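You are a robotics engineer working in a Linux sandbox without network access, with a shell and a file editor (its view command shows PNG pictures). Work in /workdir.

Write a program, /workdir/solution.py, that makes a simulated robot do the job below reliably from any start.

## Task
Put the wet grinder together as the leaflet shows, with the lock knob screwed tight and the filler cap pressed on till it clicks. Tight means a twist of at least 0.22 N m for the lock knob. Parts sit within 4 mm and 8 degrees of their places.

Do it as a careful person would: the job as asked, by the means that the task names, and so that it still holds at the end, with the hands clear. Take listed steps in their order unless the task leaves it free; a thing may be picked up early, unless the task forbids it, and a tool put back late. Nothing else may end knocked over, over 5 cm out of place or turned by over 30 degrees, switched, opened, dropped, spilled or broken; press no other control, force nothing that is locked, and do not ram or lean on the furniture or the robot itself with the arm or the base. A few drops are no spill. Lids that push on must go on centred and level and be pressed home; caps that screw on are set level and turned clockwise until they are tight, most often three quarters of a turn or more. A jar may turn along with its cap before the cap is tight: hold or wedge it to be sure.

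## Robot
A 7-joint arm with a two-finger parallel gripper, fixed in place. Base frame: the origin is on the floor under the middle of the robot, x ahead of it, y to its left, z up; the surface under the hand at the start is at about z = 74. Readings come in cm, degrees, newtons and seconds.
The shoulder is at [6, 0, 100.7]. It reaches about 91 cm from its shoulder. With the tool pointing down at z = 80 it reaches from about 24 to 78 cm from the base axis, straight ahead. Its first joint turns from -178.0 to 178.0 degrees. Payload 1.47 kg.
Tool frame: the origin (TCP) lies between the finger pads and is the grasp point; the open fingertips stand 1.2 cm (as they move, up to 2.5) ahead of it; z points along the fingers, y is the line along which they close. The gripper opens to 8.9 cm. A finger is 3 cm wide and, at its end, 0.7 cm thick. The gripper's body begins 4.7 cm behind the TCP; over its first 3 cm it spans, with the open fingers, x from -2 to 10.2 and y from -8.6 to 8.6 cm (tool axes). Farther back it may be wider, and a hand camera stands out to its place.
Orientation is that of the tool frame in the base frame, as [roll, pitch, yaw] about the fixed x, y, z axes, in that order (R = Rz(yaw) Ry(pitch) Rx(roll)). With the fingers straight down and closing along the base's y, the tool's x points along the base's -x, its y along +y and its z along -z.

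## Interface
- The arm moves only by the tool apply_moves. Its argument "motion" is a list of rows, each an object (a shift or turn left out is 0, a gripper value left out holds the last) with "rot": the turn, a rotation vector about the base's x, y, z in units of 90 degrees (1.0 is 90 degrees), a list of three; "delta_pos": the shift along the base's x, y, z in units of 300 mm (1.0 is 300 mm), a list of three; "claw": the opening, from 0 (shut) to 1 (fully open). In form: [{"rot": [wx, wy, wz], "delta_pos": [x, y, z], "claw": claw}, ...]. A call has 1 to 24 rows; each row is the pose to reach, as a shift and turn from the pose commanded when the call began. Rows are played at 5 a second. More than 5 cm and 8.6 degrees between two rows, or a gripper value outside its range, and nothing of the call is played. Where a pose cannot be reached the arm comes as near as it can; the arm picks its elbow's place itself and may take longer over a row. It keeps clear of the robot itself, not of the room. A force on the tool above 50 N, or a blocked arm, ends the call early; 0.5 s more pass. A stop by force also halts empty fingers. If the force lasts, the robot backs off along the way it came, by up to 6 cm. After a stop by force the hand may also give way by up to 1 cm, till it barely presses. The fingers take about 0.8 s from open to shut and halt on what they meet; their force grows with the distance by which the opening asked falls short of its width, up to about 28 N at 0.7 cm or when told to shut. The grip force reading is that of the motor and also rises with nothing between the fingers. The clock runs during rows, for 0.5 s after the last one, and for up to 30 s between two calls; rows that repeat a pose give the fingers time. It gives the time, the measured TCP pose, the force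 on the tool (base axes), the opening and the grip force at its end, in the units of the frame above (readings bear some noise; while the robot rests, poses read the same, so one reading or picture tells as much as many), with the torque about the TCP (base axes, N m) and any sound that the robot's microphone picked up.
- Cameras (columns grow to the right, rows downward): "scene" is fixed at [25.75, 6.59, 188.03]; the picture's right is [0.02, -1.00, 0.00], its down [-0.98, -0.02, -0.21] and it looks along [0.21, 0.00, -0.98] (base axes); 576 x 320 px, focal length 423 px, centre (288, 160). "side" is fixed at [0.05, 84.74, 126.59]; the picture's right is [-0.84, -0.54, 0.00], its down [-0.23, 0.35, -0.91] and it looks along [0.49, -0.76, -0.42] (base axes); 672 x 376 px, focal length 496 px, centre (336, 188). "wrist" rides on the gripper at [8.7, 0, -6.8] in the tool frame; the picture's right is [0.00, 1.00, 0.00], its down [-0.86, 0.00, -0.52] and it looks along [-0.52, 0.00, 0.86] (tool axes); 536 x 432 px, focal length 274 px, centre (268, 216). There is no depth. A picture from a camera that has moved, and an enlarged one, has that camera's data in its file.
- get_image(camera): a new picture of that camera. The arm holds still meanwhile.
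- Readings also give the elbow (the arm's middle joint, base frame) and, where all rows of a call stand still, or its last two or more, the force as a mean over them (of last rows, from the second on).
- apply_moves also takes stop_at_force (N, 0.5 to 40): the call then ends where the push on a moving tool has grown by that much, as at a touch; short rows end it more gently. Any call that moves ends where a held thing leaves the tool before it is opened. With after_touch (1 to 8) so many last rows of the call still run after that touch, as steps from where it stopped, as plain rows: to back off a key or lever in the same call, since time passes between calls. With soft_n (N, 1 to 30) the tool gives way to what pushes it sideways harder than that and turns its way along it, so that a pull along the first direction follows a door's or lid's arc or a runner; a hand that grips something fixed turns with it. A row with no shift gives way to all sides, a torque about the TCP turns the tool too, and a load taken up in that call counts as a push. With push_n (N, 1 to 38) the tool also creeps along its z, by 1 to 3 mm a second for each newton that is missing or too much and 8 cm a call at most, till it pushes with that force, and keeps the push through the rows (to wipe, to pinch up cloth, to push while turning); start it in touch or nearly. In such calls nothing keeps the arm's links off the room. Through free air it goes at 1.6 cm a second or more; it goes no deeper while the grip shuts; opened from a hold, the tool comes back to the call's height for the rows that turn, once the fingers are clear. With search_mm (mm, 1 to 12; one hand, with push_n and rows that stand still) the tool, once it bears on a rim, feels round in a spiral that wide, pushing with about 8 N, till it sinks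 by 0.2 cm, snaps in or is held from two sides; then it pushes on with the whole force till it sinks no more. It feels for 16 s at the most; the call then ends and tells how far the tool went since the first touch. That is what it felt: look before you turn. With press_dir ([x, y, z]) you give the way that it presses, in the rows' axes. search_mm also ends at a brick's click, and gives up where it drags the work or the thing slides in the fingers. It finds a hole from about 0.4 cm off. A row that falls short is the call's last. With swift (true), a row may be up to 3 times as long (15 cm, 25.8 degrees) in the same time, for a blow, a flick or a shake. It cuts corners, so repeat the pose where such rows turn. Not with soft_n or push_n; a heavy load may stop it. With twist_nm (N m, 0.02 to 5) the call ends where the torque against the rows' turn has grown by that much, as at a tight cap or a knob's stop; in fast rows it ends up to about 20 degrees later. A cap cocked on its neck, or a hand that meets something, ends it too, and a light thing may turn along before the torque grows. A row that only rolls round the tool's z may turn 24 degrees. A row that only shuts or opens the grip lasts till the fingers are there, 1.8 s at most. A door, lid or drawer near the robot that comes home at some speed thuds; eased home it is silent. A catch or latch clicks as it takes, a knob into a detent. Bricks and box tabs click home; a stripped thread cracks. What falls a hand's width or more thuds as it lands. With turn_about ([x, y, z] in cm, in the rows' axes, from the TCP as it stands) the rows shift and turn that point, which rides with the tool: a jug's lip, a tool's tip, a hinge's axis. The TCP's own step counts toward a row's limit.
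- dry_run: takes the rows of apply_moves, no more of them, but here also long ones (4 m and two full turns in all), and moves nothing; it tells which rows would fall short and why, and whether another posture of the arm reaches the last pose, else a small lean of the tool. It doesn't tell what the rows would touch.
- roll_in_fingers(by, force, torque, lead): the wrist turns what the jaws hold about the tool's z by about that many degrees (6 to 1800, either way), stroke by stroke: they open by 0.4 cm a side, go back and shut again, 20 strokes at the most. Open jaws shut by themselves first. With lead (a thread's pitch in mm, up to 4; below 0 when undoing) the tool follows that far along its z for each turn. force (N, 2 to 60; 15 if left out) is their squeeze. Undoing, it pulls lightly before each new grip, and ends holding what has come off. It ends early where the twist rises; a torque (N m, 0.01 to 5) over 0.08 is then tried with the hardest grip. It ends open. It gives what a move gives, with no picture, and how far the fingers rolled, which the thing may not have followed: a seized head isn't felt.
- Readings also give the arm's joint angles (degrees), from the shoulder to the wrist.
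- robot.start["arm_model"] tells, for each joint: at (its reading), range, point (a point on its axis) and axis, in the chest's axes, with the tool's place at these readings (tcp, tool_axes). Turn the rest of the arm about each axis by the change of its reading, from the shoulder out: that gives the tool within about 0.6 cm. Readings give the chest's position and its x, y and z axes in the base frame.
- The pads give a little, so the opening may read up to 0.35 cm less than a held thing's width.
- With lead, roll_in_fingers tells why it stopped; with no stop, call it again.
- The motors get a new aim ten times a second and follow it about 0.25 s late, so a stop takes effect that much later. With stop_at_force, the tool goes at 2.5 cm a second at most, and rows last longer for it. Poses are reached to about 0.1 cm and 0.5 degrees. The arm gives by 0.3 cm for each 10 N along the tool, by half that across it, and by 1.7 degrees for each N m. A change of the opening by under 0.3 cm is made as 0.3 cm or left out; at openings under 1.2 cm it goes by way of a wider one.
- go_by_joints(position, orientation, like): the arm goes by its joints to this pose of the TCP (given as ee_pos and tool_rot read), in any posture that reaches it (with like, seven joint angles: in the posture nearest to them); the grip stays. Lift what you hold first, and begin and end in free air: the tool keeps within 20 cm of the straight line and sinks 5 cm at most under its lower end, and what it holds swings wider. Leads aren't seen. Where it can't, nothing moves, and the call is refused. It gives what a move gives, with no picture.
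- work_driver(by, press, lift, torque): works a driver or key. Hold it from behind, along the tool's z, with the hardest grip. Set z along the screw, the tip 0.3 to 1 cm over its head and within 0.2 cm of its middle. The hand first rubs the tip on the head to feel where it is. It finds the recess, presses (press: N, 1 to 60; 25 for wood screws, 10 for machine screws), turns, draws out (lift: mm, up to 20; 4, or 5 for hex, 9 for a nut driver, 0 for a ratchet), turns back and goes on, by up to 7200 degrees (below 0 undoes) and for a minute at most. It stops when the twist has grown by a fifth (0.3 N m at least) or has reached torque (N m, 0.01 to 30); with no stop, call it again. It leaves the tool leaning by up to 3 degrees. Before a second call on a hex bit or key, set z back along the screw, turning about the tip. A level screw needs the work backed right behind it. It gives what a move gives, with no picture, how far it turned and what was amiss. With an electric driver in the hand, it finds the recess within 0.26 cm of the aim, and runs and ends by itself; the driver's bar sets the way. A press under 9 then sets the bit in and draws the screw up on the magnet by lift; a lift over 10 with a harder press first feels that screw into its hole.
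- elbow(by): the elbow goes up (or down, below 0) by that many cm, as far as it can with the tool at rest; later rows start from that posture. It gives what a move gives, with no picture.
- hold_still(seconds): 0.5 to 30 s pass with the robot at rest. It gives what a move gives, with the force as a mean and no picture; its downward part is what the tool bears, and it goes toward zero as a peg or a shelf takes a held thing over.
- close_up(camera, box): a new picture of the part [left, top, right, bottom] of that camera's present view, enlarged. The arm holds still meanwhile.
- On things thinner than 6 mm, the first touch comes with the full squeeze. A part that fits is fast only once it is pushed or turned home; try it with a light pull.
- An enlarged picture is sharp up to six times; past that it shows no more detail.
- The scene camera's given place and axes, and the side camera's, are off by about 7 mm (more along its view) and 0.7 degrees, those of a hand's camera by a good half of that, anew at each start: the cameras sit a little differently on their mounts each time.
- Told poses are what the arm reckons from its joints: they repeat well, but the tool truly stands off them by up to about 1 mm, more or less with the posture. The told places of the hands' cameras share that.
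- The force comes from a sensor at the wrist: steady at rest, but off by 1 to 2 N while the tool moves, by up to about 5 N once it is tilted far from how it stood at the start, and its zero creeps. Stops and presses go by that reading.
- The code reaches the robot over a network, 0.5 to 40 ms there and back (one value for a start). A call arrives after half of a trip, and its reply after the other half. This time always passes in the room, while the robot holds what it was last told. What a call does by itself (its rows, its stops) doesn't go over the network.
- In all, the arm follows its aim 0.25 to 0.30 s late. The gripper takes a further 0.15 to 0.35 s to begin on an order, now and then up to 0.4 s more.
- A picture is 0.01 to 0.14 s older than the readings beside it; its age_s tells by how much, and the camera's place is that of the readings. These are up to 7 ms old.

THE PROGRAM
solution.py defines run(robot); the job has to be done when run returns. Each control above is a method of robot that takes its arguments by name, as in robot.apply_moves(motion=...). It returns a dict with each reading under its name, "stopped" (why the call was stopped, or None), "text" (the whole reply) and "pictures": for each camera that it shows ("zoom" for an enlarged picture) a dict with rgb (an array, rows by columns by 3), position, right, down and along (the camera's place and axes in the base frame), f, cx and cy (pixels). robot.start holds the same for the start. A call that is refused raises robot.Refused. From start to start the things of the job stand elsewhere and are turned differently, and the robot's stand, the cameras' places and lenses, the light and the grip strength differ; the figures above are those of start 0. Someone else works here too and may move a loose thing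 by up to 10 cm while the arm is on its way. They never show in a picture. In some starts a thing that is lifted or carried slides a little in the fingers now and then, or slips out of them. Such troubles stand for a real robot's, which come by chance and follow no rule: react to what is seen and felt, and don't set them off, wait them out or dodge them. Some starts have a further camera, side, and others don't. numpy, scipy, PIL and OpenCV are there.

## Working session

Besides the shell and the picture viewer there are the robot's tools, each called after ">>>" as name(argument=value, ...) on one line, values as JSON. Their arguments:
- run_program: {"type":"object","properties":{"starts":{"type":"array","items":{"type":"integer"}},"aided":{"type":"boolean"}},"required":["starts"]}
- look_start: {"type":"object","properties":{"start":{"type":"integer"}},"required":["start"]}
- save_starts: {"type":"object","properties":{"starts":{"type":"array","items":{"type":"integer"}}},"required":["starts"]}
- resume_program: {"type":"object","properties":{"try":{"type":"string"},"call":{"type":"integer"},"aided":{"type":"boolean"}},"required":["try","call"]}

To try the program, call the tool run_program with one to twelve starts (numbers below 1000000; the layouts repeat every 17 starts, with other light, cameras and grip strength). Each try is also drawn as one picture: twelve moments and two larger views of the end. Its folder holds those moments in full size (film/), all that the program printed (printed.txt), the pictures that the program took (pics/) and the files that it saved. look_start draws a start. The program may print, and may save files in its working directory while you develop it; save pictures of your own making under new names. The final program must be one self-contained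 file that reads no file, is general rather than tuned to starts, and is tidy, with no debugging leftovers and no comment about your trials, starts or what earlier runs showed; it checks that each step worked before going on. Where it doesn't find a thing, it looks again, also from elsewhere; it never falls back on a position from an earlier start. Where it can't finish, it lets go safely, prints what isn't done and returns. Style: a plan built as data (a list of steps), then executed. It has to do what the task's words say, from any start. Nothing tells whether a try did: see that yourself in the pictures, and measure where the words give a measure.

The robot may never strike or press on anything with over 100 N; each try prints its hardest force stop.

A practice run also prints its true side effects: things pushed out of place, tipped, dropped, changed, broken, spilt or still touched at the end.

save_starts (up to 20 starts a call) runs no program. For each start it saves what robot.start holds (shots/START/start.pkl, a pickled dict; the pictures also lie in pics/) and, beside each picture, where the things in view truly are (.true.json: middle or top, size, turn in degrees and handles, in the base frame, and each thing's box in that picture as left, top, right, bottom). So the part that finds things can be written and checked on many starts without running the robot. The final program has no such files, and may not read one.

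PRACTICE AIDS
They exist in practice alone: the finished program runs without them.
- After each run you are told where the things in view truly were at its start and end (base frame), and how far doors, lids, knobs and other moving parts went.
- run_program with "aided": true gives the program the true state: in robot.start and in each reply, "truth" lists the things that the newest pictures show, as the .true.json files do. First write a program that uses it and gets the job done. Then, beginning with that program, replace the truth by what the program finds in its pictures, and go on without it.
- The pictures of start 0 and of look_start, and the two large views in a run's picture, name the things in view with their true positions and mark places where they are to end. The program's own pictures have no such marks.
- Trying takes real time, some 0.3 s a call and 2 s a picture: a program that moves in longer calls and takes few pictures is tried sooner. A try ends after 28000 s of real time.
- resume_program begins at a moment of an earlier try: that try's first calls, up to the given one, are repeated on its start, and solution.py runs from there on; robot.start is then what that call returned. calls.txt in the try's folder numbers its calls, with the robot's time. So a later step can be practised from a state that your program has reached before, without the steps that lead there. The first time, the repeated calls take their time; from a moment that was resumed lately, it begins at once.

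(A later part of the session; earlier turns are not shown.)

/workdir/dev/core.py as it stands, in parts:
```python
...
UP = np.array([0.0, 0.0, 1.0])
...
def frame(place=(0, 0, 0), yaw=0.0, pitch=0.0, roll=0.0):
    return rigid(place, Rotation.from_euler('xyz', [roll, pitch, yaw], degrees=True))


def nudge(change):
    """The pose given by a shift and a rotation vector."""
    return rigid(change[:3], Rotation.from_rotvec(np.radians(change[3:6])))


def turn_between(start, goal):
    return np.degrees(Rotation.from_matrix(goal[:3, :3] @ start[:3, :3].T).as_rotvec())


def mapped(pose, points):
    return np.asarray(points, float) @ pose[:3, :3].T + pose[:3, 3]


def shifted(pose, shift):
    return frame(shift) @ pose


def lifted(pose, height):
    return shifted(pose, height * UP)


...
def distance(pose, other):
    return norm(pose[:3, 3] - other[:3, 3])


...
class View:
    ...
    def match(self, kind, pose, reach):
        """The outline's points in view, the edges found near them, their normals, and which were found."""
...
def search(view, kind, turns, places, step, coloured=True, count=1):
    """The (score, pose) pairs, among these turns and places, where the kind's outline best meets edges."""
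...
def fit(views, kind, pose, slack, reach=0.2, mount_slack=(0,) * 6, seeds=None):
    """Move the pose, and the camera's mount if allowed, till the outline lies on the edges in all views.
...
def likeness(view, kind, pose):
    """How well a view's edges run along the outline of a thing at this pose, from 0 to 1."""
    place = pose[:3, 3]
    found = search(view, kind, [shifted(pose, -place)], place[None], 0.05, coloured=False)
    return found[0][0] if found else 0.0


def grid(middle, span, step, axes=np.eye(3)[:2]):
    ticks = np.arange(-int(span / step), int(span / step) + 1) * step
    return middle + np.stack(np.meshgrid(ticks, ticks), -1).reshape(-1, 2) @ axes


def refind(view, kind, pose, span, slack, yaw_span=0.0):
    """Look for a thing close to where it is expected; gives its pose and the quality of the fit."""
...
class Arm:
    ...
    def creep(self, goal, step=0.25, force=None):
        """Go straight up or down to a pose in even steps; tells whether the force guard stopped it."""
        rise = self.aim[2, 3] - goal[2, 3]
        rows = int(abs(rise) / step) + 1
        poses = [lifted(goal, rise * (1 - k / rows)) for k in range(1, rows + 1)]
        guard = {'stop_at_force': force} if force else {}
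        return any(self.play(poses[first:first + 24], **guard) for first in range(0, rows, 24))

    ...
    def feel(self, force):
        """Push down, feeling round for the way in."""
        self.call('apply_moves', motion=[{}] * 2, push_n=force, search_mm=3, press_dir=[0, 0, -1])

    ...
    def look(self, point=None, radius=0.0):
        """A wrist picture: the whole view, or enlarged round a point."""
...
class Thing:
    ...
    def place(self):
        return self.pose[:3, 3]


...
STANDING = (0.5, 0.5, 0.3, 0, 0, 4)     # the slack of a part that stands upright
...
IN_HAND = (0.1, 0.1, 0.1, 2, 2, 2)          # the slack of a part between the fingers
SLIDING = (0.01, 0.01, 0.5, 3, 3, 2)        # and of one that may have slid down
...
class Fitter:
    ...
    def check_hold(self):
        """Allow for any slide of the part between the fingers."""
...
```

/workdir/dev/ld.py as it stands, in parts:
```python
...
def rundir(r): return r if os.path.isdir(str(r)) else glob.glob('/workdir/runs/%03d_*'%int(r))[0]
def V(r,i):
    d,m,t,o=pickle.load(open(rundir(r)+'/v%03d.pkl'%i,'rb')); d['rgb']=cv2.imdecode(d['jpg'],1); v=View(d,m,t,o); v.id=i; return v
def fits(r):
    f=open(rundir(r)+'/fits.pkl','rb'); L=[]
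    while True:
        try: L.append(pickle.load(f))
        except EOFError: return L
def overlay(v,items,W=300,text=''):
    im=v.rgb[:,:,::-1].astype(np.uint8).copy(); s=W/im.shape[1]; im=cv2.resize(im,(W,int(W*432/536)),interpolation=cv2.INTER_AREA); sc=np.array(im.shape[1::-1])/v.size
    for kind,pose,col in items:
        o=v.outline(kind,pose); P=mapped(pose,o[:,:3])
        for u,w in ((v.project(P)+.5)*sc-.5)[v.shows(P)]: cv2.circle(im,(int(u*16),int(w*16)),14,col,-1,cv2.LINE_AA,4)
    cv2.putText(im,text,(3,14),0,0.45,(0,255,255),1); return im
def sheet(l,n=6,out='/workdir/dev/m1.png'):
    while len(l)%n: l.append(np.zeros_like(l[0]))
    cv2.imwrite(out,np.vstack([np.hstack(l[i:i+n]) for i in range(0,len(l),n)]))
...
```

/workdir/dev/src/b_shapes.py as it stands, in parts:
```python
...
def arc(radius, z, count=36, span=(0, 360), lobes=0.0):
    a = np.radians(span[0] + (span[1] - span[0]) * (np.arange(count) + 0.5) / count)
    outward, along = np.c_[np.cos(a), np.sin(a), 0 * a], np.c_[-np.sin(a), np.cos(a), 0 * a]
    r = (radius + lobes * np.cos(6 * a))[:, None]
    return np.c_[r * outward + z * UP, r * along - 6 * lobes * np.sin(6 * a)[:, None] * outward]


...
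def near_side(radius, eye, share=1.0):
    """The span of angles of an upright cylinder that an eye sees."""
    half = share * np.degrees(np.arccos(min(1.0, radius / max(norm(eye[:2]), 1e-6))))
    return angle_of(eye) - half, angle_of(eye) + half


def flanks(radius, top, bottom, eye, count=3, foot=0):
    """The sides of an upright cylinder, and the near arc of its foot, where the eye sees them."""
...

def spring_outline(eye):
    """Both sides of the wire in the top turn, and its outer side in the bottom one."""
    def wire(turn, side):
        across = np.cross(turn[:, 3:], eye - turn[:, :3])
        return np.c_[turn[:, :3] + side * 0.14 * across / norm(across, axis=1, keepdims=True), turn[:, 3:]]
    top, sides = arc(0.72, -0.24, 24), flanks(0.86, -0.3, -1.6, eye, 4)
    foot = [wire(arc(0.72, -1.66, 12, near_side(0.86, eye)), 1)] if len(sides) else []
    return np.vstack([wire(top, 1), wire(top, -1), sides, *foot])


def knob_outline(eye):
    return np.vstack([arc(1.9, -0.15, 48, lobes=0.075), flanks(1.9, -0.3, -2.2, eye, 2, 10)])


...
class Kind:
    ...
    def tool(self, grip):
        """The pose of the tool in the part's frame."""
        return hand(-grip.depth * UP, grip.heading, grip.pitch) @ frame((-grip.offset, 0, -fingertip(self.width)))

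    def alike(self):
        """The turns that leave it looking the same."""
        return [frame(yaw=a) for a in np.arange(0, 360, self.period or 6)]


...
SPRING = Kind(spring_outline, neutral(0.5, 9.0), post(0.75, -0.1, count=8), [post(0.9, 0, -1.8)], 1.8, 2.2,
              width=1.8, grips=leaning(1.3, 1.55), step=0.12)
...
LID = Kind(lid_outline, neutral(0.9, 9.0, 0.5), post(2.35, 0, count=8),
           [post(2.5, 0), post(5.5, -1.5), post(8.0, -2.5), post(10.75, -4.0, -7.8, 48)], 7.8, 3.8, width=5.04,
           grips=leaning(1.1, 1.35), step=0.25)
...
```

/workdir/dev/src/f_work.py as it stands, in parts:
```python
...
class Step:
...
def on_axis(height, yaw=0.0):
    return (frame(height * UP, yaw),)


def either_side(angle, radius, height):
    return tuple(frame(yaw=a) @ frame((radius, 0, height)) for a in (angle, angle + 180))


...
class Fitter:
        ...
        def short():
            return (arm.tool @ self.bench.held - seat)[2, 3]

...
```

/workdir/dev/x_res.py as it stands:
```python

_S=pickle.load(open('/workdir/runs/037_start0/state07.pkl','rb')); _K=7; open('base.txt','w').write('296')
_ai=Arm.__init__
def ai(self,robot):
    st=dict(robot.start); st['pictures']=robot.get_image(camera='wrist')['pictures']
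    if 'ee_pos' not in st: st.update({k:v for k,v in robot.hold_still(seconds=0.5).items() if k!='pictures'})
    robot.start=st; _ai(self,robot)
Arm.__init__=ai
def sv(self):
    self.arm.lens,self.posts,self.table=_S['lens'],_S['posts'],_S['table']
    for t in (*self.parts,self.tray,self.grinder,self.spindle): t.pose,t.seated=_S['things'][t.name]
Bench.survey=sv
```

```bash
cd /workdir/dev; cat src/f_work.py src/g_run.py
```

```text
# ---------------------------------------------------------------- the plan

@dataclass(frozen=True)
class Step:
    part: str
    kind: Kind
    guide: str                  # the thing from which the seat is measured
    seats: tuple                # poses of the part in the guide's frame; any free one will do
    entry: float                # the part first meets the others this far above its seat
    home: str = 'lower'         # how it is brought home
    guard: float = 4.0          # the force, in N, that counts as a touch
    grips: tuple = ()           # in place of the kind's own
    detour: 'Step' = None       # where to set the part down first if there is little room to grip it


def on_axis(height, yaw=0.0):
    return (frame(height * UP, yaw),)


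def either_side(angle, radius, height):
    return tuple(frame(yaw=a) @ frame((radius, 0, height)) for a in (angle, angle + 180))


RING_ASIDE = Step('drive ring', RING, 'spindle', either_side(90, 7.0, -14.7)[1:], 0.0, grips=leaning(0.95, 1.0))

PLAN = [
    Step('drive ring', RING, 'spindle', on_axis(-14.7), 15.9, detour=RING_ASIDE),
    Step('drum', DRUM, 'spindle', on_axis(-6.25), 14.7, guard=8.0),
    Step('nylon washer', WASHER, 'spindle', on_axis(-5.8), 6.3),
    Step('roller holder', HOLDER, 'spindle', on_axis(-4.9, 2.0), 10.8),
    Step('first stone', STONE, 'roller holder', either_side(90, 5.75, -4.1), 6.2),
    Step('second stone', STONE, 'roller holder', either_side(90, 5.75, -4.1), 6.2),
    Step('first wiper', WIPER, 'roller holder', either_side(0, 3.6, -1.0), 3.9),
    Step('second wiper', WIPER, 'roller holder', either_side(0, 3.6, -1.0), 3.9),
    Step('pressure plate', PLATE, 'spindle', on_axis(-3.2), 4.9),
    Step('spring', SPRING, 'spindle', on_axis(-1.4), 3.2),
    Step('lock knob', KNOB, 'spindle', on_axis(1.66), 0.7, 'screw'),
    Step('lid', LID, 'lock knob', on_axis(2.35), 1.5),
    Step('filler cap', CAP, 'lid', on_axis(0.3), 1.1, 'snap'),
]

TIGHT = 0.32            # N m
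THREAD_LEAD = 0.125
IN_HAND = (0.1, 0.1, 0.1, 2, 2, 2)          # the slack of a part between the fingers
SLIDING = (0.01, 0.01, 0.5, 3, 3, 2)        # and of one that may have slid down


# ---------------------------------------------------------------- doing a step

class Fitter:
    def __init__(self, robot):
        self.things = {step.part: Thing(step.part, step.kind) for step in PLAN}
        self.bench = Bench(robot, list(self.things.values()))
        self.arm, self.things['spindle'] = self.bench.arm, self.bench.spindle
        self.as_seen = None     # how the camera saw the held part when the fingers had just shut

    def next_part(self, step):
        """Of two like parts, the one nearer the grinder goes first, while its choice of seats is free."""
        part = self.things[step.part]
        twin = min((other for other in self.bench.parts if other.kind is part.kind and not other.seated),
                   key=lambda other: distance(other.pose, self.bench.grinder.pose))
        part.pose, twin.pose = twin.pose, part.pose
        return part

    def choose(self, step, part):
        """The handiest way: its cost, the turn by which the part is taken, the grip, and the seat."""
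        bench, kind, guide = self.bench, step.kind, self.things[step.guide].pose
        tight, roomy = bench.heights(0.15, part), bench.heights(0.5, part)
        fingers = np.vstack([finger_points(kind.width + more, 0.35) for more in (0.5, kind.gap)])

        def cost(tool, rise):
            if not (comfortable(tool) and reachable(lifted(tool, rise))):
                return np.inf
            if tight.gap(tool, fingers) < 0.05 or tight.gap(tool, HAND_POINTS) < 0.3:
                return np.inf
            cramped = 1.5 * (roomy.gap(tool, fingers) < 0.05) + 5 * (roomy.gap(tool, HAND_POINTS) < 0.6)
            return abs(wrist_turn(tool)) / 100 + cramped

        seats = [seat for seat in step.seats if not any(
            other.seated and other.kind is kind and distance(other.pose, guide @ seat) < 2 for other in bench.parts)]
        seats, options = [seat @ turn for seat in seats for turn in kind.alike()], []
        grips = step.grips or kind.grips
        for grip in grips:
            tool = kind.tool(grip)
            taking, turn = min(((cost(part.pose @ turn @ tool, grip.depth + 3.5), turn) for turn in kind.alike()),
                               key=lambda option: option[0])
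            placing, seat = min(((cost(guide @ seat @ tool, step.entry + 2.5), seat) for seat in seats),
                                key=lambda option: option[0])
            options.append((taking + placing + abs(grip.pitch - grips[0].pitch) / 5, turn, grip, seat))
        return min(options, key=lambda option: option[0])

    def pick(self, part, grip, top_view):
        bench, arm, kind, tool = self.bench, self.arm, part.kind, part.kind.tool(grip)
        above = grip.depth + (3.8 if kind is STONE else 0.0)
        arm.grip(kind.width + kind.gap)
        bench.travel(lifted(part.pose @ tool, above + 3.0))
        pose, quality, _ = fit([top_view, arm.look(part.place, kind.size)], kind, part.pose, STANDING, 0.25)
        if quality < 0.45 or distance(pose, part.pose) > 0.6:
            raise Trouble('it is not where it was')
        part.pose, goal = pose, pose @ tool
        arm.creep(lifted(goal, above + 1.2), 0.6)
        arm.settle(lifted(goal, above + 0.4))
        if arm.creep(goal, 0.3, force=5) and distance(arm.tool, goal) > 0.3:
            raise Trouble('the fingers met something on the way down')
        arm.grip(0)
        if abs(arm.opening - kind.width) > 0.35:
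            raise Trouble('the fingers did not close on it')
        off = inv(arm.tool) @ goal
        bench.load, arm.holding = part, arm.opening
        bench.held = nudge([off[0, 3], 0, off[2, 3], 0, turn_between(np.eye(4), off)[1], 0]) @ inv(tool)
        pose, quality, _ = fit([arm.look(part.place, kind.size)], kind, arm.tool @ bench.held, IN_HAND, 0.15)
        self.as_seen = inv(arm.tool) @ pose if quality > 0.4 else bench.held

    def check_hold(self):
        """Allow for any slide of the part between the fingers."""
        bench, tool, kind = self.bench, self.arm.tool, self.bench.load.kind
        before = tool @ self.as_seen
        view = self.arm.look(before[:3, 3], kind.size + 1.0)
        turns = [shifted(tool @ frame(pitch=a) @ self.as_seen, -mapped(tool @ frame(pitch=a), self.as_seen[:3, 3]))
                 for a in range(-18, 19, 3)]
        plumb = before[:3, 3] + np.arange(-1.6, 1.2, 0.06)[:, None] * UP
        plane = grid(before[:3, 3], 1.2, 0.08, tool[:3, [0, 2]].T)
        starts = [(before, SLIDING)] + [(start, slack) for places, slack in ((plumb, SLIDING), (plane, IN_HAND))
                                        for _, start in search(view, kind, turns, places, 0.1, coloured=False)]
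        best, now = 0.1, before
        for start, slack in starts:
            pose, quality, _ = fit([view], kind, start, slack, 0.12)
            merit = quality * likeness(view, kind, pose)
            if quality > 0.4 and merit > 1.2 * best:
                best, now = merit, pose
        if distance(now, before) > 0.1 or norm(turn_between(before, now)) > 2.5:
            now = inv(tool) @ now
            bench.held, self.as_seen = now @ inv(self.as_seen) @ bench.held, now

    def sight(self, guide, tool):
        """Measure the guide afresh, with the hand turned as it will be at the seat."""
        bench, room, bulk = self.bench, self.bench.heights(2.0), self.bench.bulk()
        for far in range(13, 32):
            lookout = bench.sighting(guide.place, tool, (0, -0.44 * far, 0.9 * far))
            if comfortable(lookout) and room.gap(lookout, bulk) > 2.0:
                bench.travel(lookout)
                pose, quality = refind(self.arm.look(guide.place, guide.kind.size), guide.kind, guide.pose,
                                       0.6, (0.3, 0.3, 0.01, 0, 0, 4 * (guide.kind is HOLDER)), 6)
                if quality < 0.5:
                    raise Trouble(f'the {guide.name} is not where it was')
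                guide.pose = pose
                return

    def lower(self, step, seat):
        """Go down till the part is home, feeling for the way where it catches."""
        arm, feels = self.arm, 0

        def short():
            return (arm.tool @ self.bench.held - seat)[2, 3]

        for _ in range(9):
            before = short()
            arm.creep(lifted(arm.aim, -0.15 - before), 0.2, force=step.guard)
            if short() > 0.2 and before - short() < 0.1:
                self.check_hold()
                if short() > 0.2:
                    if feels == 2:
                        return False
                    arm.feel(10)
                    feels += 1
            if short() <= 0.2:
                return True
        return False

    def screw(self, step, seat):
        """Set the knob on the thread and turn it, stroke by stroke, till it is tight."""
        arm, knob = self.arm, self.bench.load
        goal = seat @ inv(self.bench.held)
        arm.creep(lifted(goal, -0.2), 0.12, force=3)
        if arm.tool[2, 3] - goal[2, 3] > 0.25:
            return False
        place = (goal @ self.bench.held)[:3, 3]
        self.release(knob, goal @ self.bench.held)
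        grip = frame(place, bearing(place) + 180 + 122) @ KNOB.tool(KNOB.grips[0])
        arm.move(lifted(grip, 3.0))
        arm.creep(lifted(grip, 0.8), 0.5)
        arm.settle(grip)
        for _ in range(16):
            arm.grip(0)
            stopped = arm.roll(-245, 15.5, THREAD_LEAD * 245 / 360, twist_nm=TIGHT)
            arm.grip(KNOB.width + KNOB.gap)
            if stopped:
                knob.pose = lifted(knob.pose, -0.8)
                return True
            arm.roll(245, 20)
        raise Trouble('the knob does not get tight')

    def snap(self, step, seat):
        """Press the cap till it clicks."""
        goal = seat @ inv(self.bench.held)
        self.arm.sounds = ''
        self.arm.creep(lifted(goal, -0.6), 0.12, force=12)
        return 'snap' in self.arm.sounds

    def release(self, part, pose):
        self.arm.grip(part.kind.width + part.kind.gap)
        self.bench.load, part.pose = None, pose
        self.withdraw(3.0)

    def withdraw(self, height):
        if self.arm.creep(lifted(self.arm.aim, height), 0.5, force=8):
            raise Trouble('the fingers caught on something')

    def inspect(self, part):
        pose, quality = refind(self.arm.look(part.place, part.kind.size + 0.5), part.kind, part.pose,
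                               0.5, (0.1, 0.1, 0.4, 1, 1, 4), 30 if part.kind is KNOB else 3)
        if quality < 0.3 or distance(pose, part.pose) > (0.6 if part.kind is STONE else 0.35):
            raise Trouble('it does not sit in its place')

    def transfer(self, step, part):
        """Take a part from where it lies to its seat."""
        bench, arm, guide = self.bench, self.arm, self.things[step.guide]
        top_view = bench.locate(part)
        cost, turn, grip, seat = self.choose(step, part)
        if step.detour and cost > 1.5:
            self.transfer(step.detour, part)
            top_view = bench.locate(part)
            cost, turn, grip, seat = self.choose(step, part)
        if cost == np.inf:
            raise Trouble('there is no room to grip it')
        part.pose = part.pose @ turn
        self.pick(part, grip, top_view)
        speed = 2.0 if step.kind in (DRUM, STONE, LID) else 3.0
        arm.move(lifted(arm.aim, 2.5), 0.6)
        if step.entry and step.kind not in (DRUM, LID):
            self.sight(guide, guide.pose @ seat @ inv(bench.held))
        for _ in range(3):
            bench.travel(lifted(guide.pose @ seat @ inv(bench.held), step.entry + 2.5), speed)
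            self.check_hold()
            goal = guide.pose @ seat @ inv(bench.held)
            arm.move(lifted(goal, step.entry + 1.3), 1.0)
            arm.settle(lifted(goal, step.entry + 0.4))
            if getattr(self, step.home)(step, guide.pose @ seat):
                break
            arm.creep(lifted(arm.aim, goal[2, 3] + step.entry + 2.5 - arm.aim[2, 3]), 0.4)
        else:
            raise Trouble('it does not go on')
        if bench.load:
            self.release(part, guide.pose @ seat)
        arm.move(lifted(arm.aim, grip.depth + 2.0 + 3.8 * (step.kind is STONE)))
        self.inspect(part)

    def recover(self):
        """Get the hand free after a mishap, leaving the part where it can be taken again."""
        bench, arm, part = self.bench, self.arm, self.bench.load
        if part and arm.holding:
            goal = part.pose @ inv(bench.held)
            bench.travel(lifted(goal, 2.5), 2.0)
            arm.creep(lifted(goal, -0.1), 0.25, force=4)
            self.release(part, part.pose)
        elif part:
            pose = arm.tool @ bench.held
            floor = bench.floors().under(pose[:3, 3])
            self.release(part, frame((*pose[:2, 3], floor + part.kind.height), yaw_of(pose)))
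        else:
            arm.grip(arm.opening + 1.0)
            self.withdraw(3.0)

    def carry_out(self, step):
        for _ in range(5):
            try:
                part = self.next_part(step)
                self.transfer(step, part)
                part.seated = True
                return
            except Trouble as trouble:
                print(f'{step.part}: {trouble}')
                self.recover()
        raise Trouble(f'the {step.part} could not be fitted')


def run(robot):
    fitter, undone = Fitter(robot), list(PLAN)
    try:
        fitter.bench.survey()
        while undone:
            fitter.carry_out(undone[0])
            undone.pop(0)
    except Trouble as trouble:
        print(f'Giving up: {trouble}.  Not fitted: ' + ', '.join(step.part for step in undone))
```

```bash
cd /workdir/dev; cat build.py; echo ------; cat dbg.py; echo ------; cat resume.py; echo ------; cat ld.py; echo ------; cat lg.sh; echo -----; cat ov.py; ls ../runs | tail -8; df -h /workdir | tail -1
```

```text
import sys,glob
src=''.join(open(f).read() for f in sorted(glob.glob('/workdir/dev/src/?_*.py')))
src=src.rstrip('\n')+'\n'
open('/workdir/dev/core.py','w').write(src)
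for extra in sys.argv[1:]: src+='\n\n'+open('/workdir/dev/'+extra).read()
open('/workdir/solution.py','w').write(src)
------
import pickle, time, traceback
np.set_printoptions(precision=2, suppress=True, linewidth=220)
LOG=open('log.txt','w',buffering=1); COUNT=[0]; TRUTH={}
def log(*a): print(*a,file=LOG)
_vinit=View.__init__
def _init(self,picture,mount,tool=None,opening=0.0):
    _vinit(self,picture,mount,tool,opening); COUNT[0]+=1; self.id=COUNT[0]
    d={k:v for k,v in picture.items() if k!='rgb'}; d['jpg']=cv2.imencode('.jpg',picture['rgb'],[1,95])[1]
    pickle.dump((d,mount,tool,opening),open('v%03d.pkl'%self.id,'wb'))
View.__init__=_init
NAMES={id(v):k for k,v in list(globals().items()) if isinstance(v,Kind)}
FITS=open('fits.pkl','wb')
def show(p): return '%s y%.1f t%.1f'%(p[:3,3],yaw_of(p),np.degrees(np.arccos(min(1,abs(p[2,2])))))
_fit=fit
def fit(views,kind,pose,*a,**k):
    r=_fit(views,kind,pose,*a,**k); n=NAMES.get(id(kind),'?')
    log('   fit',n,[v.id for v in views],show(r[0]),'d',(r[0]-pose)[:3,3],'q%.2f'%r[1])
    pickle.dump((n,[v.id for v in views],pose,r),FITS); FITS.flush()
    return r
_call=Arm.call; NCALL=[0]
def call(self,control,aim=None,**k):
    NCALL[0]+=1
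    try: return _call(self,control,aim,**k)
    finally:
        r=self.state; extra=[l for l in r['text'].split('\n') if not l.startswith(('time_s','ee_pos','tool_rot','force:','moment','width','grasp_f','joint','elbow','chest'))]
        log('  ',r['time_s'],control[:5],len(k.get('motion',[])),{a:b for a,b in k.items() if a not in('motion','like','position','orientation')} or '',r['ee_pos'],r['tool_rot'],'F',r['force'],'M',r['moment'],'w',r['width'],r['grasp_force'],'J',np.round(r['joint angles']).astype(int)[[2,4,6]],' '.join(extra)[:200])
Arm.call=call
def traced(cls,name):
    f=getattr(cls,name)
    def g(self,*a,**k):
        log('>',name,*[getattr(x,'part',None) or getattr(x,'name','') for x in a if isinstance(x,(Step,Thing))],'calls',NCALL[0],'views',COUNT[0])
        h0=self.bench.held if name=='check_hold' else None
        try: r=f(self,*a,**k)
        except Trouble as e: log('!',name,e); raise
        if name=='choose': log('  chose',round(r[0],2),yaw_of(r[1]).round(),r[2],yaw_of(r[3]).round())
        if name=='check_hold' and self.bench.held is not h0: log('  SLIDE',self.bench.load.name,(self.bench.held-h0)[:3,3],turn_between(h0,self.bench.held))
        if name=='pick':
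            b=self.bench
            log('  HELD',b.load.name,name,b.held[:3,3],'seen-held',None if self.as_seen is None else ((self.as_seen-b.held)[:3,3],turn_between(b.held,self.as_seen)))
        if name=='see_held' and r is not None and len(a)>1: log('  SLIDE',self.bench.load.name,(r-a[0])[:3,3],turn_between(a[0],r))
        if name=='calibrate': log('  mount',self.arm.lens[:3,3],self.spindle.place)
        return r
    setattr(cls,name,g)
_carry=Fitter.carry_out
def carry_out(self,step):
    b=self.bench; k=PLAN.index(step)
    if self.things[step.part].seated: return
    pickle.dump(dict(things={n:(t.pose,t.seated) for n,t in {**self.things,'tray':b.tray,'grinder':b.grinder}.items()},lens=b.arm.lens,posts=b.posts,table=b.table,extra=getattr(self,'squeeze',None)),open('state%02d.pkl'%k,'wb'))
    log('STEP',k,step.part,'robot calls',RC[0])
    return _carry(self,step)
Fitter.carry_out=carry_out
RC=[0]
class Counting:
    def __init__(s,r): s._r=r
    def __getattr__(s,n):
        f=getattr(s._r,n)
        if n in('start','Refused'): return f
        def g(**k): RC[0]+=1; return f(**k)
        return g
for n in 'recover transfer choose pick check_hold sight lower screw snap release inspect'.split(): traced(Fitter,n)
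for n in 'survey calibrate locate find'.split(): traced(Bench,n)
_run=run
def run(robot):
    try: _run(Counting(robot))
    except Exception: traceback.print_exc(file=LOG); print(traceback.format_exc()[-400:])
------
import sys,glob,re,subprocess
r,k=sys.argv[1],int(sys.argv[2]); d=glob.glob('/workdir/runs/%03d_*'%int(r))[0]
n=int(re.search(r'STEP %d .* robot calls (\d+)'%k,open(d+'/log.txt').read()).group(1))
import os
base=int(open(d+'/base.txt').read()) if os.path.exists(d+'/base.txt') else 0
n+=base
open('/workdir/dev/x_res.py','w').write("""
_S=pickle.load(open('%s/state%02d.pkl','rb')); _K=%d; open('base.txt','w').write('%d')
_ai=Arm.__init__
def ai(self,robot):
    st=dict(robot.start); st['pictures']=robot.get_image(camera='wrist')['pictures']
    if 'ee_pos' not in st: st.update({k:v for k,v in robot.hold_still(seconds=0.5).items() if k!='pictures'})
    robot.start=st; _ai(self,robot)
Arm.__init__=ai
def sv(self):
    self.arm.lens,self.posts,self.table=_S['lens'],_S['posts'],_S['table']
    for t in (*self.parts,self.tray,self.grinder,self.spindle): t.pose,t.seated=_S['things'][t.name]
Bench.survey=sv
"""%(d,k,k,n))
subprocess.run(['python','/workdir/dev/build.py','dbg.py','x_res.py']+sys.argv[3:])
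print(d[9:],n, open(d+'/calls.txt').read().count('\n'))
------
import sys,glob,pickle,os
sys.path.insert(0,'/workdir/dev')
from core import *
import core
np.set_printoptions(precision=2, suppress=True, linewidth=220)
def rundir(r): return r if os.path.isdir(str(r)) else glob.glob('/workdir/runs/%03d_*'%int(r))[0]
def V(r,i):
    d,m,t,o=pickle.load(open(rundir(r)+'/v%03d.pkl'%i,'rb')); d['rgb']=cv2.imdecode(d['jpg'],1); v=View(d,m,t,o); v.id=i; return v
def fits(r):
    f=open(rundir(r)+'/fits.pkl','rb'); L=[]
    while True:
        try: L.append(pickle.load(f))
        except EOFError: return L
def overlay(v,items,W=300,text=''):
    im=v.rgb[:,:,::-1].astype(np.uint8).copy(); s=W/im.shape[1]; im=cv2.resize(im,(W,int(W*432/536)),interpolation=cv2.INTER_AREA); sc=np.array(im.shape[1::-1])/v.size
    for kind,pose,col in items:
        o=v.outline(kind,pose); P=mapped(pose,o[:,:3])
        for u,w in ((v.project(P)+.5)*sc-.5)[v.shows(P)]: cv2.circle(im,(int(u*16),int(w*16)),14,col,-1,cv2.LINE_AA,4)
    cv2.putText(im,text,(3,14),0,0.45,(0,255,255),1); return im
def sheet(l,n=6,out='/workdir/dev/m1.png'):
    while len(l)%n: l.append(np.zeros_like(l[0]))
    cv2.imwrite(out,np.vstack([np.hstack(l[i:i+n]) for i in range(0,len(l),n)]))
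def show(p): return '%s y%.1f t%.1f'%(p[:3,3],yaw_of(p),np.degrees(np.arccos(min(1,abs(p[2,2])))))
class FakeRobot:
    def __init__(s,start=0): s.start=pickle.load(open('/workdir/shots/%d/start.pkl'%start,'rb'))
def fitter(r,k):
    S=pickle.load(open(rundir(r)+'/state%02d.pkl'%k,'rb')); f=Fitter(FakeRobot()); b=f.bench
    b.arm.lens,b.posts,b.table=S['lens'],S['posts'],S['table']
    for t in (*b.parts,b.tray,b.grinder,b.spindle): t.pose,t.seated=S['things'][t.name]
    return f
------
#!/bin/bash
d=$(ls -d /workdir/runs/$(printf %03d $1)_*); 
sed -n "/$2/,/$3/p" $d/log.txt | awk -v all=$4 '/^>/{sec=$2} /^[!S]|SLIDE|HELD|chose|^> (recover|screw|snap)/{print;next} /^>/{if(all)print;next} /   fit/{if(sec!="locate"&&sec!="find"&&(all||sec!="check_hold"))print;next} {if(all||sec=="lower"||sec=="screw"||sec=="snap"||/push_n|stopped/||(sec=="pick"&&/mean force/&&$0!~/ 0\.[0-9] J/))print}' | sed -e 's/ mean force: \[[^]]*\]//' -e 's/; the commanded.*//' -e 's/the force on the tool changed by as much as was asked/FORCE/' -e "s/'stop_at_force'/sf/" -e "s/'search_mm.*-1\]//" -e 's/, /,/g' -e 's/ calls.*//' -e 's/apply //' -e 's/array//g' -e 's/ J \[[^]]*\]//' -e 's/  */ /g' | cut -c1-200
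-----
from ld import *
r=sys.argv[1]; n=int(sys.argv[2]); W=int(sys.argv[3]); ids=[]
for a in sys.argv[4:]:
    a=a.split('-'); ids+=list(range(int(a[0]),int(a[-1])+1))
F=fits(r); l=[]
for i in ids:
    try: v=V(r,i)
    except FileNotFoundError: continue
    f=[x for x in F if i in x[1] and len(x[1])<3]
    l.append(overlay(v,[(getattr(core,x[0]),x[3][0],(0,255,0) if x[3][1]>.5 else (255,0,255)) for x in f if x[0]!='?'],W,'%d '%i+' '.join('%s %.2f'%(x[0][:5],x[3][1]) for x in f[:2])))
sheet(l,n)
031_start0
032_start3
033_start0
034_start0
035_start0
036_start0
037_start0
038_start0
/dev/vda        252G  2.5G   79G   3% /
```

```bash
cd /workdir/dev; python build.py; cat > t7.py <<'E'
from ld import *
import re
def cases(r):
    F=fits(r); txt=open(rundir(r)+'/log.txt').read().split('\n'); out=[]; last=None
    for i,l in enumerate(txt):
        if 'HELD' in l:
            m=re.search(r'fit (\w+) \[(\d+)\]',txt[i-1]); 
            if m: last=(m.group(1),int(m.group(2)))
        m=re.match(r'> check_hold.*views (\d+)',l)
        if m and last: out.append((last,int(m.group(1))+1))
    return F,out
for r in sys.argv[1:]:
    F,cs=cases(r)
    for (n,i0),i1 in cs:
        kind=getattr(core,n); v0=V(r,i0); v=V(r,i1)
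        f=[x for x in F if x[1]==[i0]][-1]
        pose,q0,_=fit([v0],kind,f[2],IN_HAND,0.15); l0=likeness(v0,kind,pose)
        seen=inv(v0.tool)@pose; tool=v.tool; before=tool@seen
        turns=[shifted(tool@frame(pitch=a)@seen,-mapped(tool@frame(pitch=a),seen[:3,3])) for a in range(-18,19,3)]
        plumb=before[:3,3]+np.arange(-1.6,1.2,0.06)[:,None]*UP
        plane=grid(before[:3,3],1.2,0.08,tool[:3,[0,2]].T)
        H=[('stay',before,IN_HAND),('stayS',before,SLIDING)]
        for nm,T,P,s in (('plumb',turns[6:7],plumb,SLIDING),('pitch',turns,plumb,SLIDING),('plane',turns,plane,IN_HAND)):
            H+=[(nm,st,s) for _,st in search(v,kind,T,P,0.1,coloured=False)]
        s='%s %s %d>%d q0 %.2f l0 %.2f'%(r,n,i0,i1,q0,l0)
        for nm,st,sl in H:
            p,q,_=fit([v],kind,st,sl,0.12); d=(p-before)[:3,3]
            s+=' | %s q%.2f m%.2f h%.2f z%.2f a%.1f'%(nm,q,q*likeness(v,kind,p),norm(d[:2]),d[2],norm(turn_between(before,p)))
        print(s)
E
python t7.py 35 36 37 38
```

```text
35 DRUM 4>5 q0 0.98 l0 0.72 | stay q0.83 m0.56 h0.03 z-0.09 a1.2 | stayS q0.85 m0.59 h0.00 z-0.17 a0.5 | plumb q0.85 m0.59 h0.00 z-0.16 a0.6 | pitch q0.85 m0.62 h0.00 z-0.13 a2.0 | plane q0.83 m0.60 h0.07 z-0.23 a3.1
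35 DRUM 4>6 q0 0.98 l0 0.72 | stay q0.25 m0.03 h0.03 z-0.00 a0.1 | stayS q0.23 m0.03 h0.00 z-0.02 a0.3 | plumb q0.44 m0.19 h0.00 z-1.14 a0.2 | pitch q0.62 m0.37 h0.05 z-1.20 a14.3 | plane q0.92 m0.70 h0.20 z-0.79 a0.3
35 DRUM 4>7 q0 0.98 l0 0.72 | stay q0.23 m0.00 h0.06 z0.02 a0.0 | stayS q0.23 m0.01 h0.00 z0.12 a0.3 | plumb q0.50 m0.20 h0.01 z-1.91 a0.4 | pitch q0.48 m0.18 h0.02 z-1.67 a14.6 | plane q0.83 m0.58 h0.30 z-1.22 a6.1
36 RING 16>18 q0 0.84 l0 0.52 | stay q0.91 m0.57 h0.02 z-0.01 a0.1 | stayS q0.96 m0.60 h0.00 z-0.00 a0.1 | plumb q0.96 m0.60 h0.00 z-0.00 a0.1 | pitch q0.96 m0.60 h0.00 z-0.00 a0.1 | plane q0.94 m0.62 h0.17 z-0.03 a0.2
36 DRUM 23>24 q0 0.98 l0 0.74 | stay q0.92 m0.72 h0.09 z-0.07 a0.6 | stayS q0.92 m0.67 h0.01 z-0.23 a1.5 | plumb q0.90 m0.65 h0.00 z-0.23 a1.6 | pitch q0.83 m0.61 h0.00 z-0.27 a3.0 | plane q0.81 m0.63 h0.06 z-0.14 a0.1
36 WASHER 29>31 q0 0.97 l0 0.65 | stay q0.92 m0.33 h0.04 z0.00 a1.5 | stayS q0.92 m0.32 h0.00 z0.04 a2.0 | plumb q0.92 m0.32 h0.00 z0.04 a2.0 | pitch q0.90 m0.32 h0.00 z0.05 a2.3 | plane q0.82 m0.32 h0.52 z-0.48 a2.6
36 WASHER 29>32 q0 0.97 l0 0.65 | stay q0.92 m0.37 h0.00 z0.01 a0.2 | stayS q0.90 m0.36 h0.00 z0.00 a0.4 | plumb q0.88 m0.34 h0.00 z0.04 a1.9 | pitch q0.90 m0.35 h0.00 z0.05 a2.4 | plane q0.93 m0.40 h0.25 z-0.23 a3.3
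37 HOLDER 4>6 q0 0.94 l0 0.63 | stay q0.89 m0.44 h0.03 z0.02 a0.4 | stayS q0.87 m0.42 h0.00 z0.00 a0.2 | plumb q0.87 m0.42 h0.00 z0.00 a0.2 | pitch q0.87 m0.42 h0.00 z0.00 a0.2 | plane q0.93 m0.45 h0.08 z0.06 a0.6
37 STONE 11>13 q0 0.84 l0 0.49 | stay q0.76 m0.42 h0.02 z0.01 a0.2 | stayS q0.72 m0.39 h0.00 z0.00 a0.0 | plumb q0.72 m0.39 h0.00 z0.00 a0.0 | pitch q0.72 m0.39 h0.00 z0.00 a0.0 | plane q0.76 m0.42 h0.02 z0.01 a0.2
37 STONE 22>24 q0 0.54 l0 0.16 | stay q0.66 m0.34 h0.11 z-0.01 a0.7 | stayS q0.52 m0.20 h0.00 z0.00 a0.5 | plumb q0.57 m0.23 h0.00 z-0.01 a1.0 | pitch q0.64 m0.28 h0.00 z-0.01 a1.5 | plane q0.64 m0.33 h0.13 z-0.01 a0.8
37 STONE 29>31 q0 0.70 l0 0.54 | stay q0.33 m0.04 h0.05 z0.02 a0.2 | stayS q0.39 m0.08 h0.00 z0.10 a0.2 | plumb q0.41 m0.09 h0.00 z0.18 a0.2 | pitch q0.64 m0.27 h0.01 z0.18 a5.4 | plane q0.69 m0.29 h0.15 z0.17 a3.2
37 WIPER 36>38 q0 0.77 l0 0.51 | stay q0.61 m0.19 h0.06 z-0.06 a0.6 | stayS q0.62 m0.21 h0.00 z-0.11 a0.7 | plumb q0.69 m0.35 h0.00 z-0.34 a1.1 | pitch q0.69 m0.35 h0.00 z-0.34 a1.1 | plane q0.80 m0.43 h0.24 z-0.13 a1.5
38 WIPER 4>6 q0 0.89 l0 0.42 | stay q0.55 m0.12 h0.05 z0.04 a0.6 | stayS q0.70 m0.31 h0.00 z0.01 a5.4 | plumb q0.61 m0.19 h0.00 z-0.54 a0.9 | pitch q0.75 m0.36 h0.00 z0.04 a6.0 | plane q0.80 m0.39 h0.30 z-0.28 a7.5
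38 WIPER 4>7 q0 0.89 l0 0.42 | stay q0.68 m0.20 h0.02 z-0.02 a0.6 | stayS q0.71 m0.20 h0.01 z-0.05 a0.6 | plumb q0.71 m0.22 h0.00 z-0.05 a0.5 | pitch q0.61 m0.19 h0.00 z-0.03 a13.7 | plane q0.71 m0.26 h0.53 z0.38 a10.7
38 PLATE 15>17 q0 0.88 l0 0.58 | stay q0.87 m0.49 h0.01 z0.01 a0.1 | stayS q0.87 m0.49 h0.00 z-0.00 a0.1 | plumb q0.87 m0.49 h0.00 z-0.00 a0.1 | pitch q0.87 m0.49 h0.00 z-0.00 a0.1 | plane q0.84 m0.49 h0.22 z0.22 a0.6
38 SPRING 22>24 q0 0.82 l0 0.45 | stay q0.75 m0.19 h0.02 z0.00 a0.8 | stayS q0.75 m0.20 h0.00 z0.01 a1.3 | plumb q0.84 m0.32 h0.00 z0.30 a1.7 | pitch q0.84 m0.38 h0.00 z0.29 a4.7 | plane q0.82 m0.35 h0.14 z0.15 a5.2
38 SPRING 22>25 q0 0.82 l0 0.45 | stay q0.65 m0.08 h0.01 z-0.01 a0.2 | stayS q0.72 m0.11 h0.00 z-0.02 a1.1 | plumb q0.84 m0.37 h0.00 z0.26 a1.7 | pitch q0.74 m0.27 h0.01 z0.35 a12.5 | plane q0.75 m0.33 h0.39 z0.19 a15.3
```

```bash
cd /workdir/dev; cat > t8.py <<'E'
from ld import *
F=fits(38); f=[x for x in F if x[1]==[22]][-1]
v0=V(38,22); pose,q,_=fit([v0],SPRING,f[2],IN_HAND,0.15); seen=inv(v0.tool)@pose
l=[overlay(V(38,20),[],500,'20'),overlay(V(38,21),[],500,'21'),overlay(v0,[(SPRING,pose,(0,255,0))],500,'22')]
for i in (24,25):
    v=V(38,i); l.append(overlay(v,[(SPRING,v.tool@seen,(0,255,0))],500,str(i)))
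l.append(overlay(v,[],500,'25'))
sheet(l,3)
E
python t8.py
```

```text
(no output)
```

View /workdir/dev/m1.png

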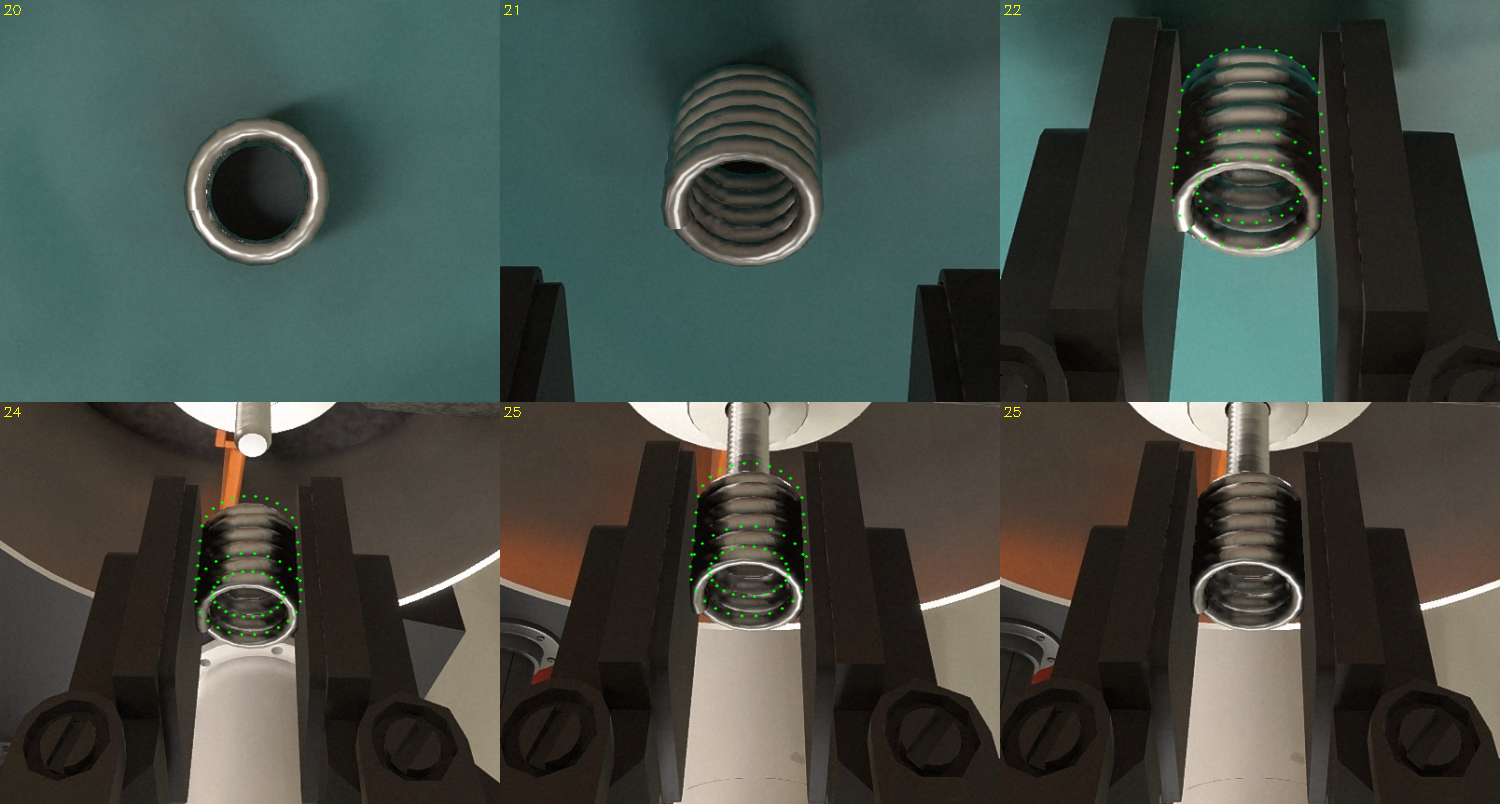

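```bash
cd /workdir/dev; python - <<'E'
import re
p='src/b_shapes.py'; s=open(p).read()
a=s.index('def spring_outline'); b=s.index('def knob_outline')
s=s[:a]+'''def spring_outline(eye):
    """From above, both sides of the top turn; from the side, only the silhouette, as all turns look alike."""
    def wire(turn, side):
        across = np.cross(turn[:, 3:], eye - turn[:, :3])
        return np.c_[turn[:, :3] + side * 0.14 * across / norm(across, axis=1, keepdims=True), turn[:, 3:]]
    sides, (left, right) = flanks(0.86, -0.3, -1.6, eye, 5), near_side(0.86, eye)
    if not len(sides):
        return np.vstack([wire(arc(0.72, -0.24, 24), side) for side in (1, -1)])
    return np.vstack([sides, wire(arc(0.72, -0.24, 14, (right, left + 360)), 1),
                      wire(arc(0.72, -1.6, 12, (left, right)), 1)])


'''+s[b:]
open(p,'w').write(s)
E
python build.py; python t7.py 38 | grep SPRING; python t8.py
```

```text
38 SPRING 22>24 q0 0.81 l0 0.58 | stay q0.86 m0.40 h0.09 z0.03 a0.7 | stayS q0.56 m0.14 h0.00 z0.06 a0.7 | plumb q0.75 m0.40 h0.00 z0.22 a0.5 | pitch q0.78 m0.40 h0.00 z0.18 a3.5 | plane q0.92 m0.50 h0.26 z0.15 a8.8
38 SPRING 22>25 q0 0.81 l0 0.58 | stay q0.61 m0.11 h0.02 z-0.03 a0.1 | stayS q0.56 m0.08 h0.01 z-0.05 a0.4 | plumb q0.78 m0.44 h0.00 z0.21 a0.3 | pitch q0.81 m0.46 h0.01 z0.11 a5.9 | plane q0.86 m0.47 h0.39 z0.09 a8.8
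```

View /workdir/dev/m1.png

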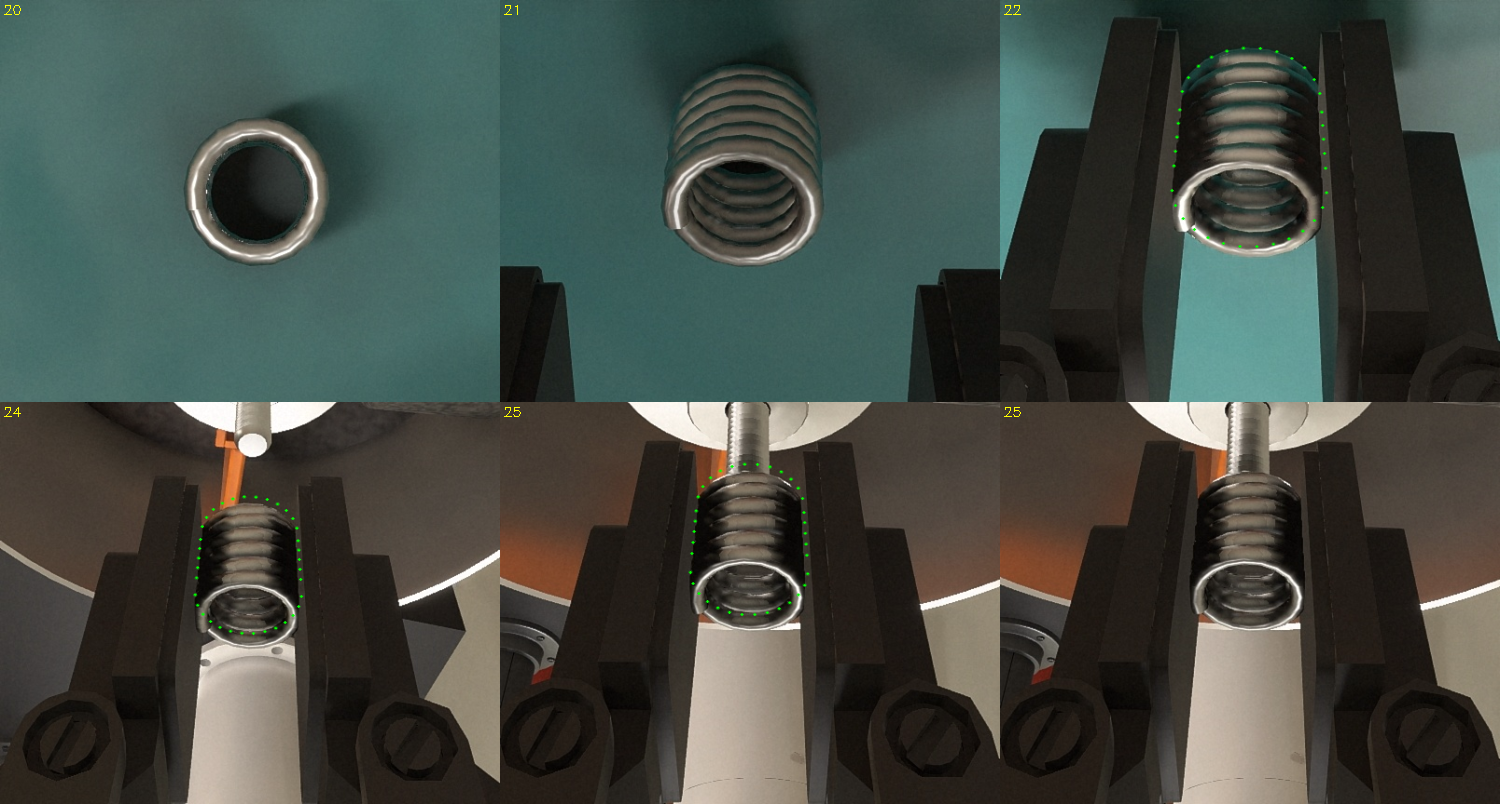

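```bash
cd /workdir/dev; python - <<'E'
p='src/f_work.py'; s=open(p).read()
a=s.index("        turns = [shifted(tool @ frame(pitch=a)"); b=s.index("        if distance(now, before) > 0.1")
s=s[:a]+'''        place = before[:3, 3]
        level = [shifted(before, -place)]
        pivoted = [nudge([0, 0, 0, *angle * tool[:3, 1]]) @ level[0] for angle in range(-18, 19, 3)]
        plumb, plane = place + np.arange(-1.6, 0.31, 0.06)[:, None] * UP, grid(place, 1.3, 0.08, tool[:3, [0, 2]].T)
        guesses = [(1.0, before, IN_HAND), (1.1, before, SLIDING)]
        for handicap, turns, places, slack in ((1.2, level, plumb, SLIDING), (1.4, pivoted, plumb, SLIDING),
                                               (1.8, pivoted, plane[plane[:, 2] < place[2] + 0.3], IN_HAND)):
            guesses += [(handicap, start, slack) for _, start in search(view, kind, turns, places, 0.1, coloured=False)]
        best, now = 0.1, before
        for handicap, start, slack in guesses:
            pose, quality, _ = fit([view], kind, start, slack, 0.12)
            merit = quality * likeness(view, kind, pose) / handicap
            if quality > 0.4 and merit > best:
                best, now = merit, pose
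'''+s[b:]
a=s.index("        for _ in range(9):\n            before = short()"); b=s.index("    def screw")
s=s[:a]+'''        for _ in range(9):
            before = short()
            arm.creep(lifted(arm.aim, -0.45 - before), 0.2, force=step.guard)
            if short() > step.play and before - short() < 0.1:
                self.check_hold()
                if short() > step.play:
                    if feels == 2:
                        return False
                    arm.feel(10)
                    feels += 1
            if short() <= step.play:
                return True
        return False

'''+s[b:]
s=s.replace('''    grips: tuple = ()           # in place of the kind's own
''','''    play: float = 0.4           # a touch this far above the seat counts as home
    grips: tuple = ()           # in place of the kind's own
''')
s=s.replace("either_side(0, 3.6, -1.0), 3.9)","either_side(0, 3.6, -1.0), 3.9, play=0.15)")
s=s.replace("Step('lid', LID, 'lock knob', on_axis(2.35), 1.5)","Step('lid', LID, 'spindle', on_axis(3.2), 1.5)")
s=s.replace('''        pose, quality, _ = fit([top_view, arm.look(part.place, kind.size)], kind, part.pose, STANDING, 0.25)
        if quality < 0.45 or distance(pose, part.pose) > 0.6:
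''','''        view = arm.look(part.place, kind.size)
        seen, quality = refind(view, kind, part.pose, 0.5, IN_PLACE, 3)
        pose = fit([top_view, view], kind, part.pose, STANDING, 0.2, seeds=[part.pose, seen])[0]
        if quality < 0.45 or distance(pose, part.pose) > 0.6:
''')
s=s.replace("IN_HAND = (0.1","IN_PLACE = (0.3, 0.3, 0.05, 0, 0, 4)        # the slack of a part whose height is known\nIN_HAND = (0.1")
open(p,'w').write(s)
E
python resume.py 38 9
```

```text
runs/038_start0 367 519
```

>>> resume_program(try="runs/038_start0", call=367)

```text
start 0: the program ran to its end; ended at 866 s after 154 calls; force stops 0; side effects: none; picture: runs/039_start0/film.png
truly, at the start (base frame, cm): wet grinder middle [49.3, 10.5, 85.6], turned -87.0 degrees; drive ring middle [60.3, -9.5, 75.0], turned -91.0 degrees; grinder drum middle [39.8, 37.6, 79.4], turned -88.0 degrees; nylon washer middle [60.2, -21.0, 75.4], turned -91.0 degrees; roller holder middle [51.3, -10.9, 77.3], turned -91.0 degrees; roller stone middle [36.3, -9.6, 78.2], turned -91.0 degrees; batter wiper middle [43.3, -10.0, 77.7], turned 179.0 degrees; roller stone middle [36.2, -18.9, 78.2], turned -91.0 degrees; batter wiper middle [43.2, -18.0, 77.7], turned 179.0 degrees; pressure plate middle [51.7, -20.1, 75.2], turned -91.0 degrees; steel spring middle [59.8, -15.8, 75.3], turned -91.0 degrees; drum lid middle [63.5, 37.2, 77.9], turned -94.0 degrees; lock knob middle [67.8, -10.1, 75.5], turned -91.0 degrees; filler cap middle [67.4, -19.6, 75.1], turned -91.0 degrees; teal tray middle [51.3, -14.9, 76.7], turned -91.0 degrees
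truly, at the end (base frame, cm): wet grinder middle [49.3, 10.5, 85.6], turned -87.0 degrees; grinder drum middle [44.3, 10.3, 88.1], turned -130.0 degrees; roller holder middle [44.3, 10.3, 89.4], turned -84.0 degrees; roller stone middle [45.1, 5.0, 88.3], turned -82.0 degrees; batter wiper middle [50.3, 10.9, 88.1], turned -84.0 degrees; roller stone middle [43.8, 15.6, 88.3], turned 96.0 degrees; batter wiper middle [38.4, 9.6, 88.1], turned 96.0 degrees; pressure plate middle [51.7, -20.1, 75.2], turned -91.0 degrees; drum lid middle [44.3, 10.4, 96.6], turned -109.0 degrees; filler cap middle [44.3, 10.4, 100.1], turned 32.0 degrees; teal tray middle [51.3, -14.9, 76.7], turned -91.0 degrees
```

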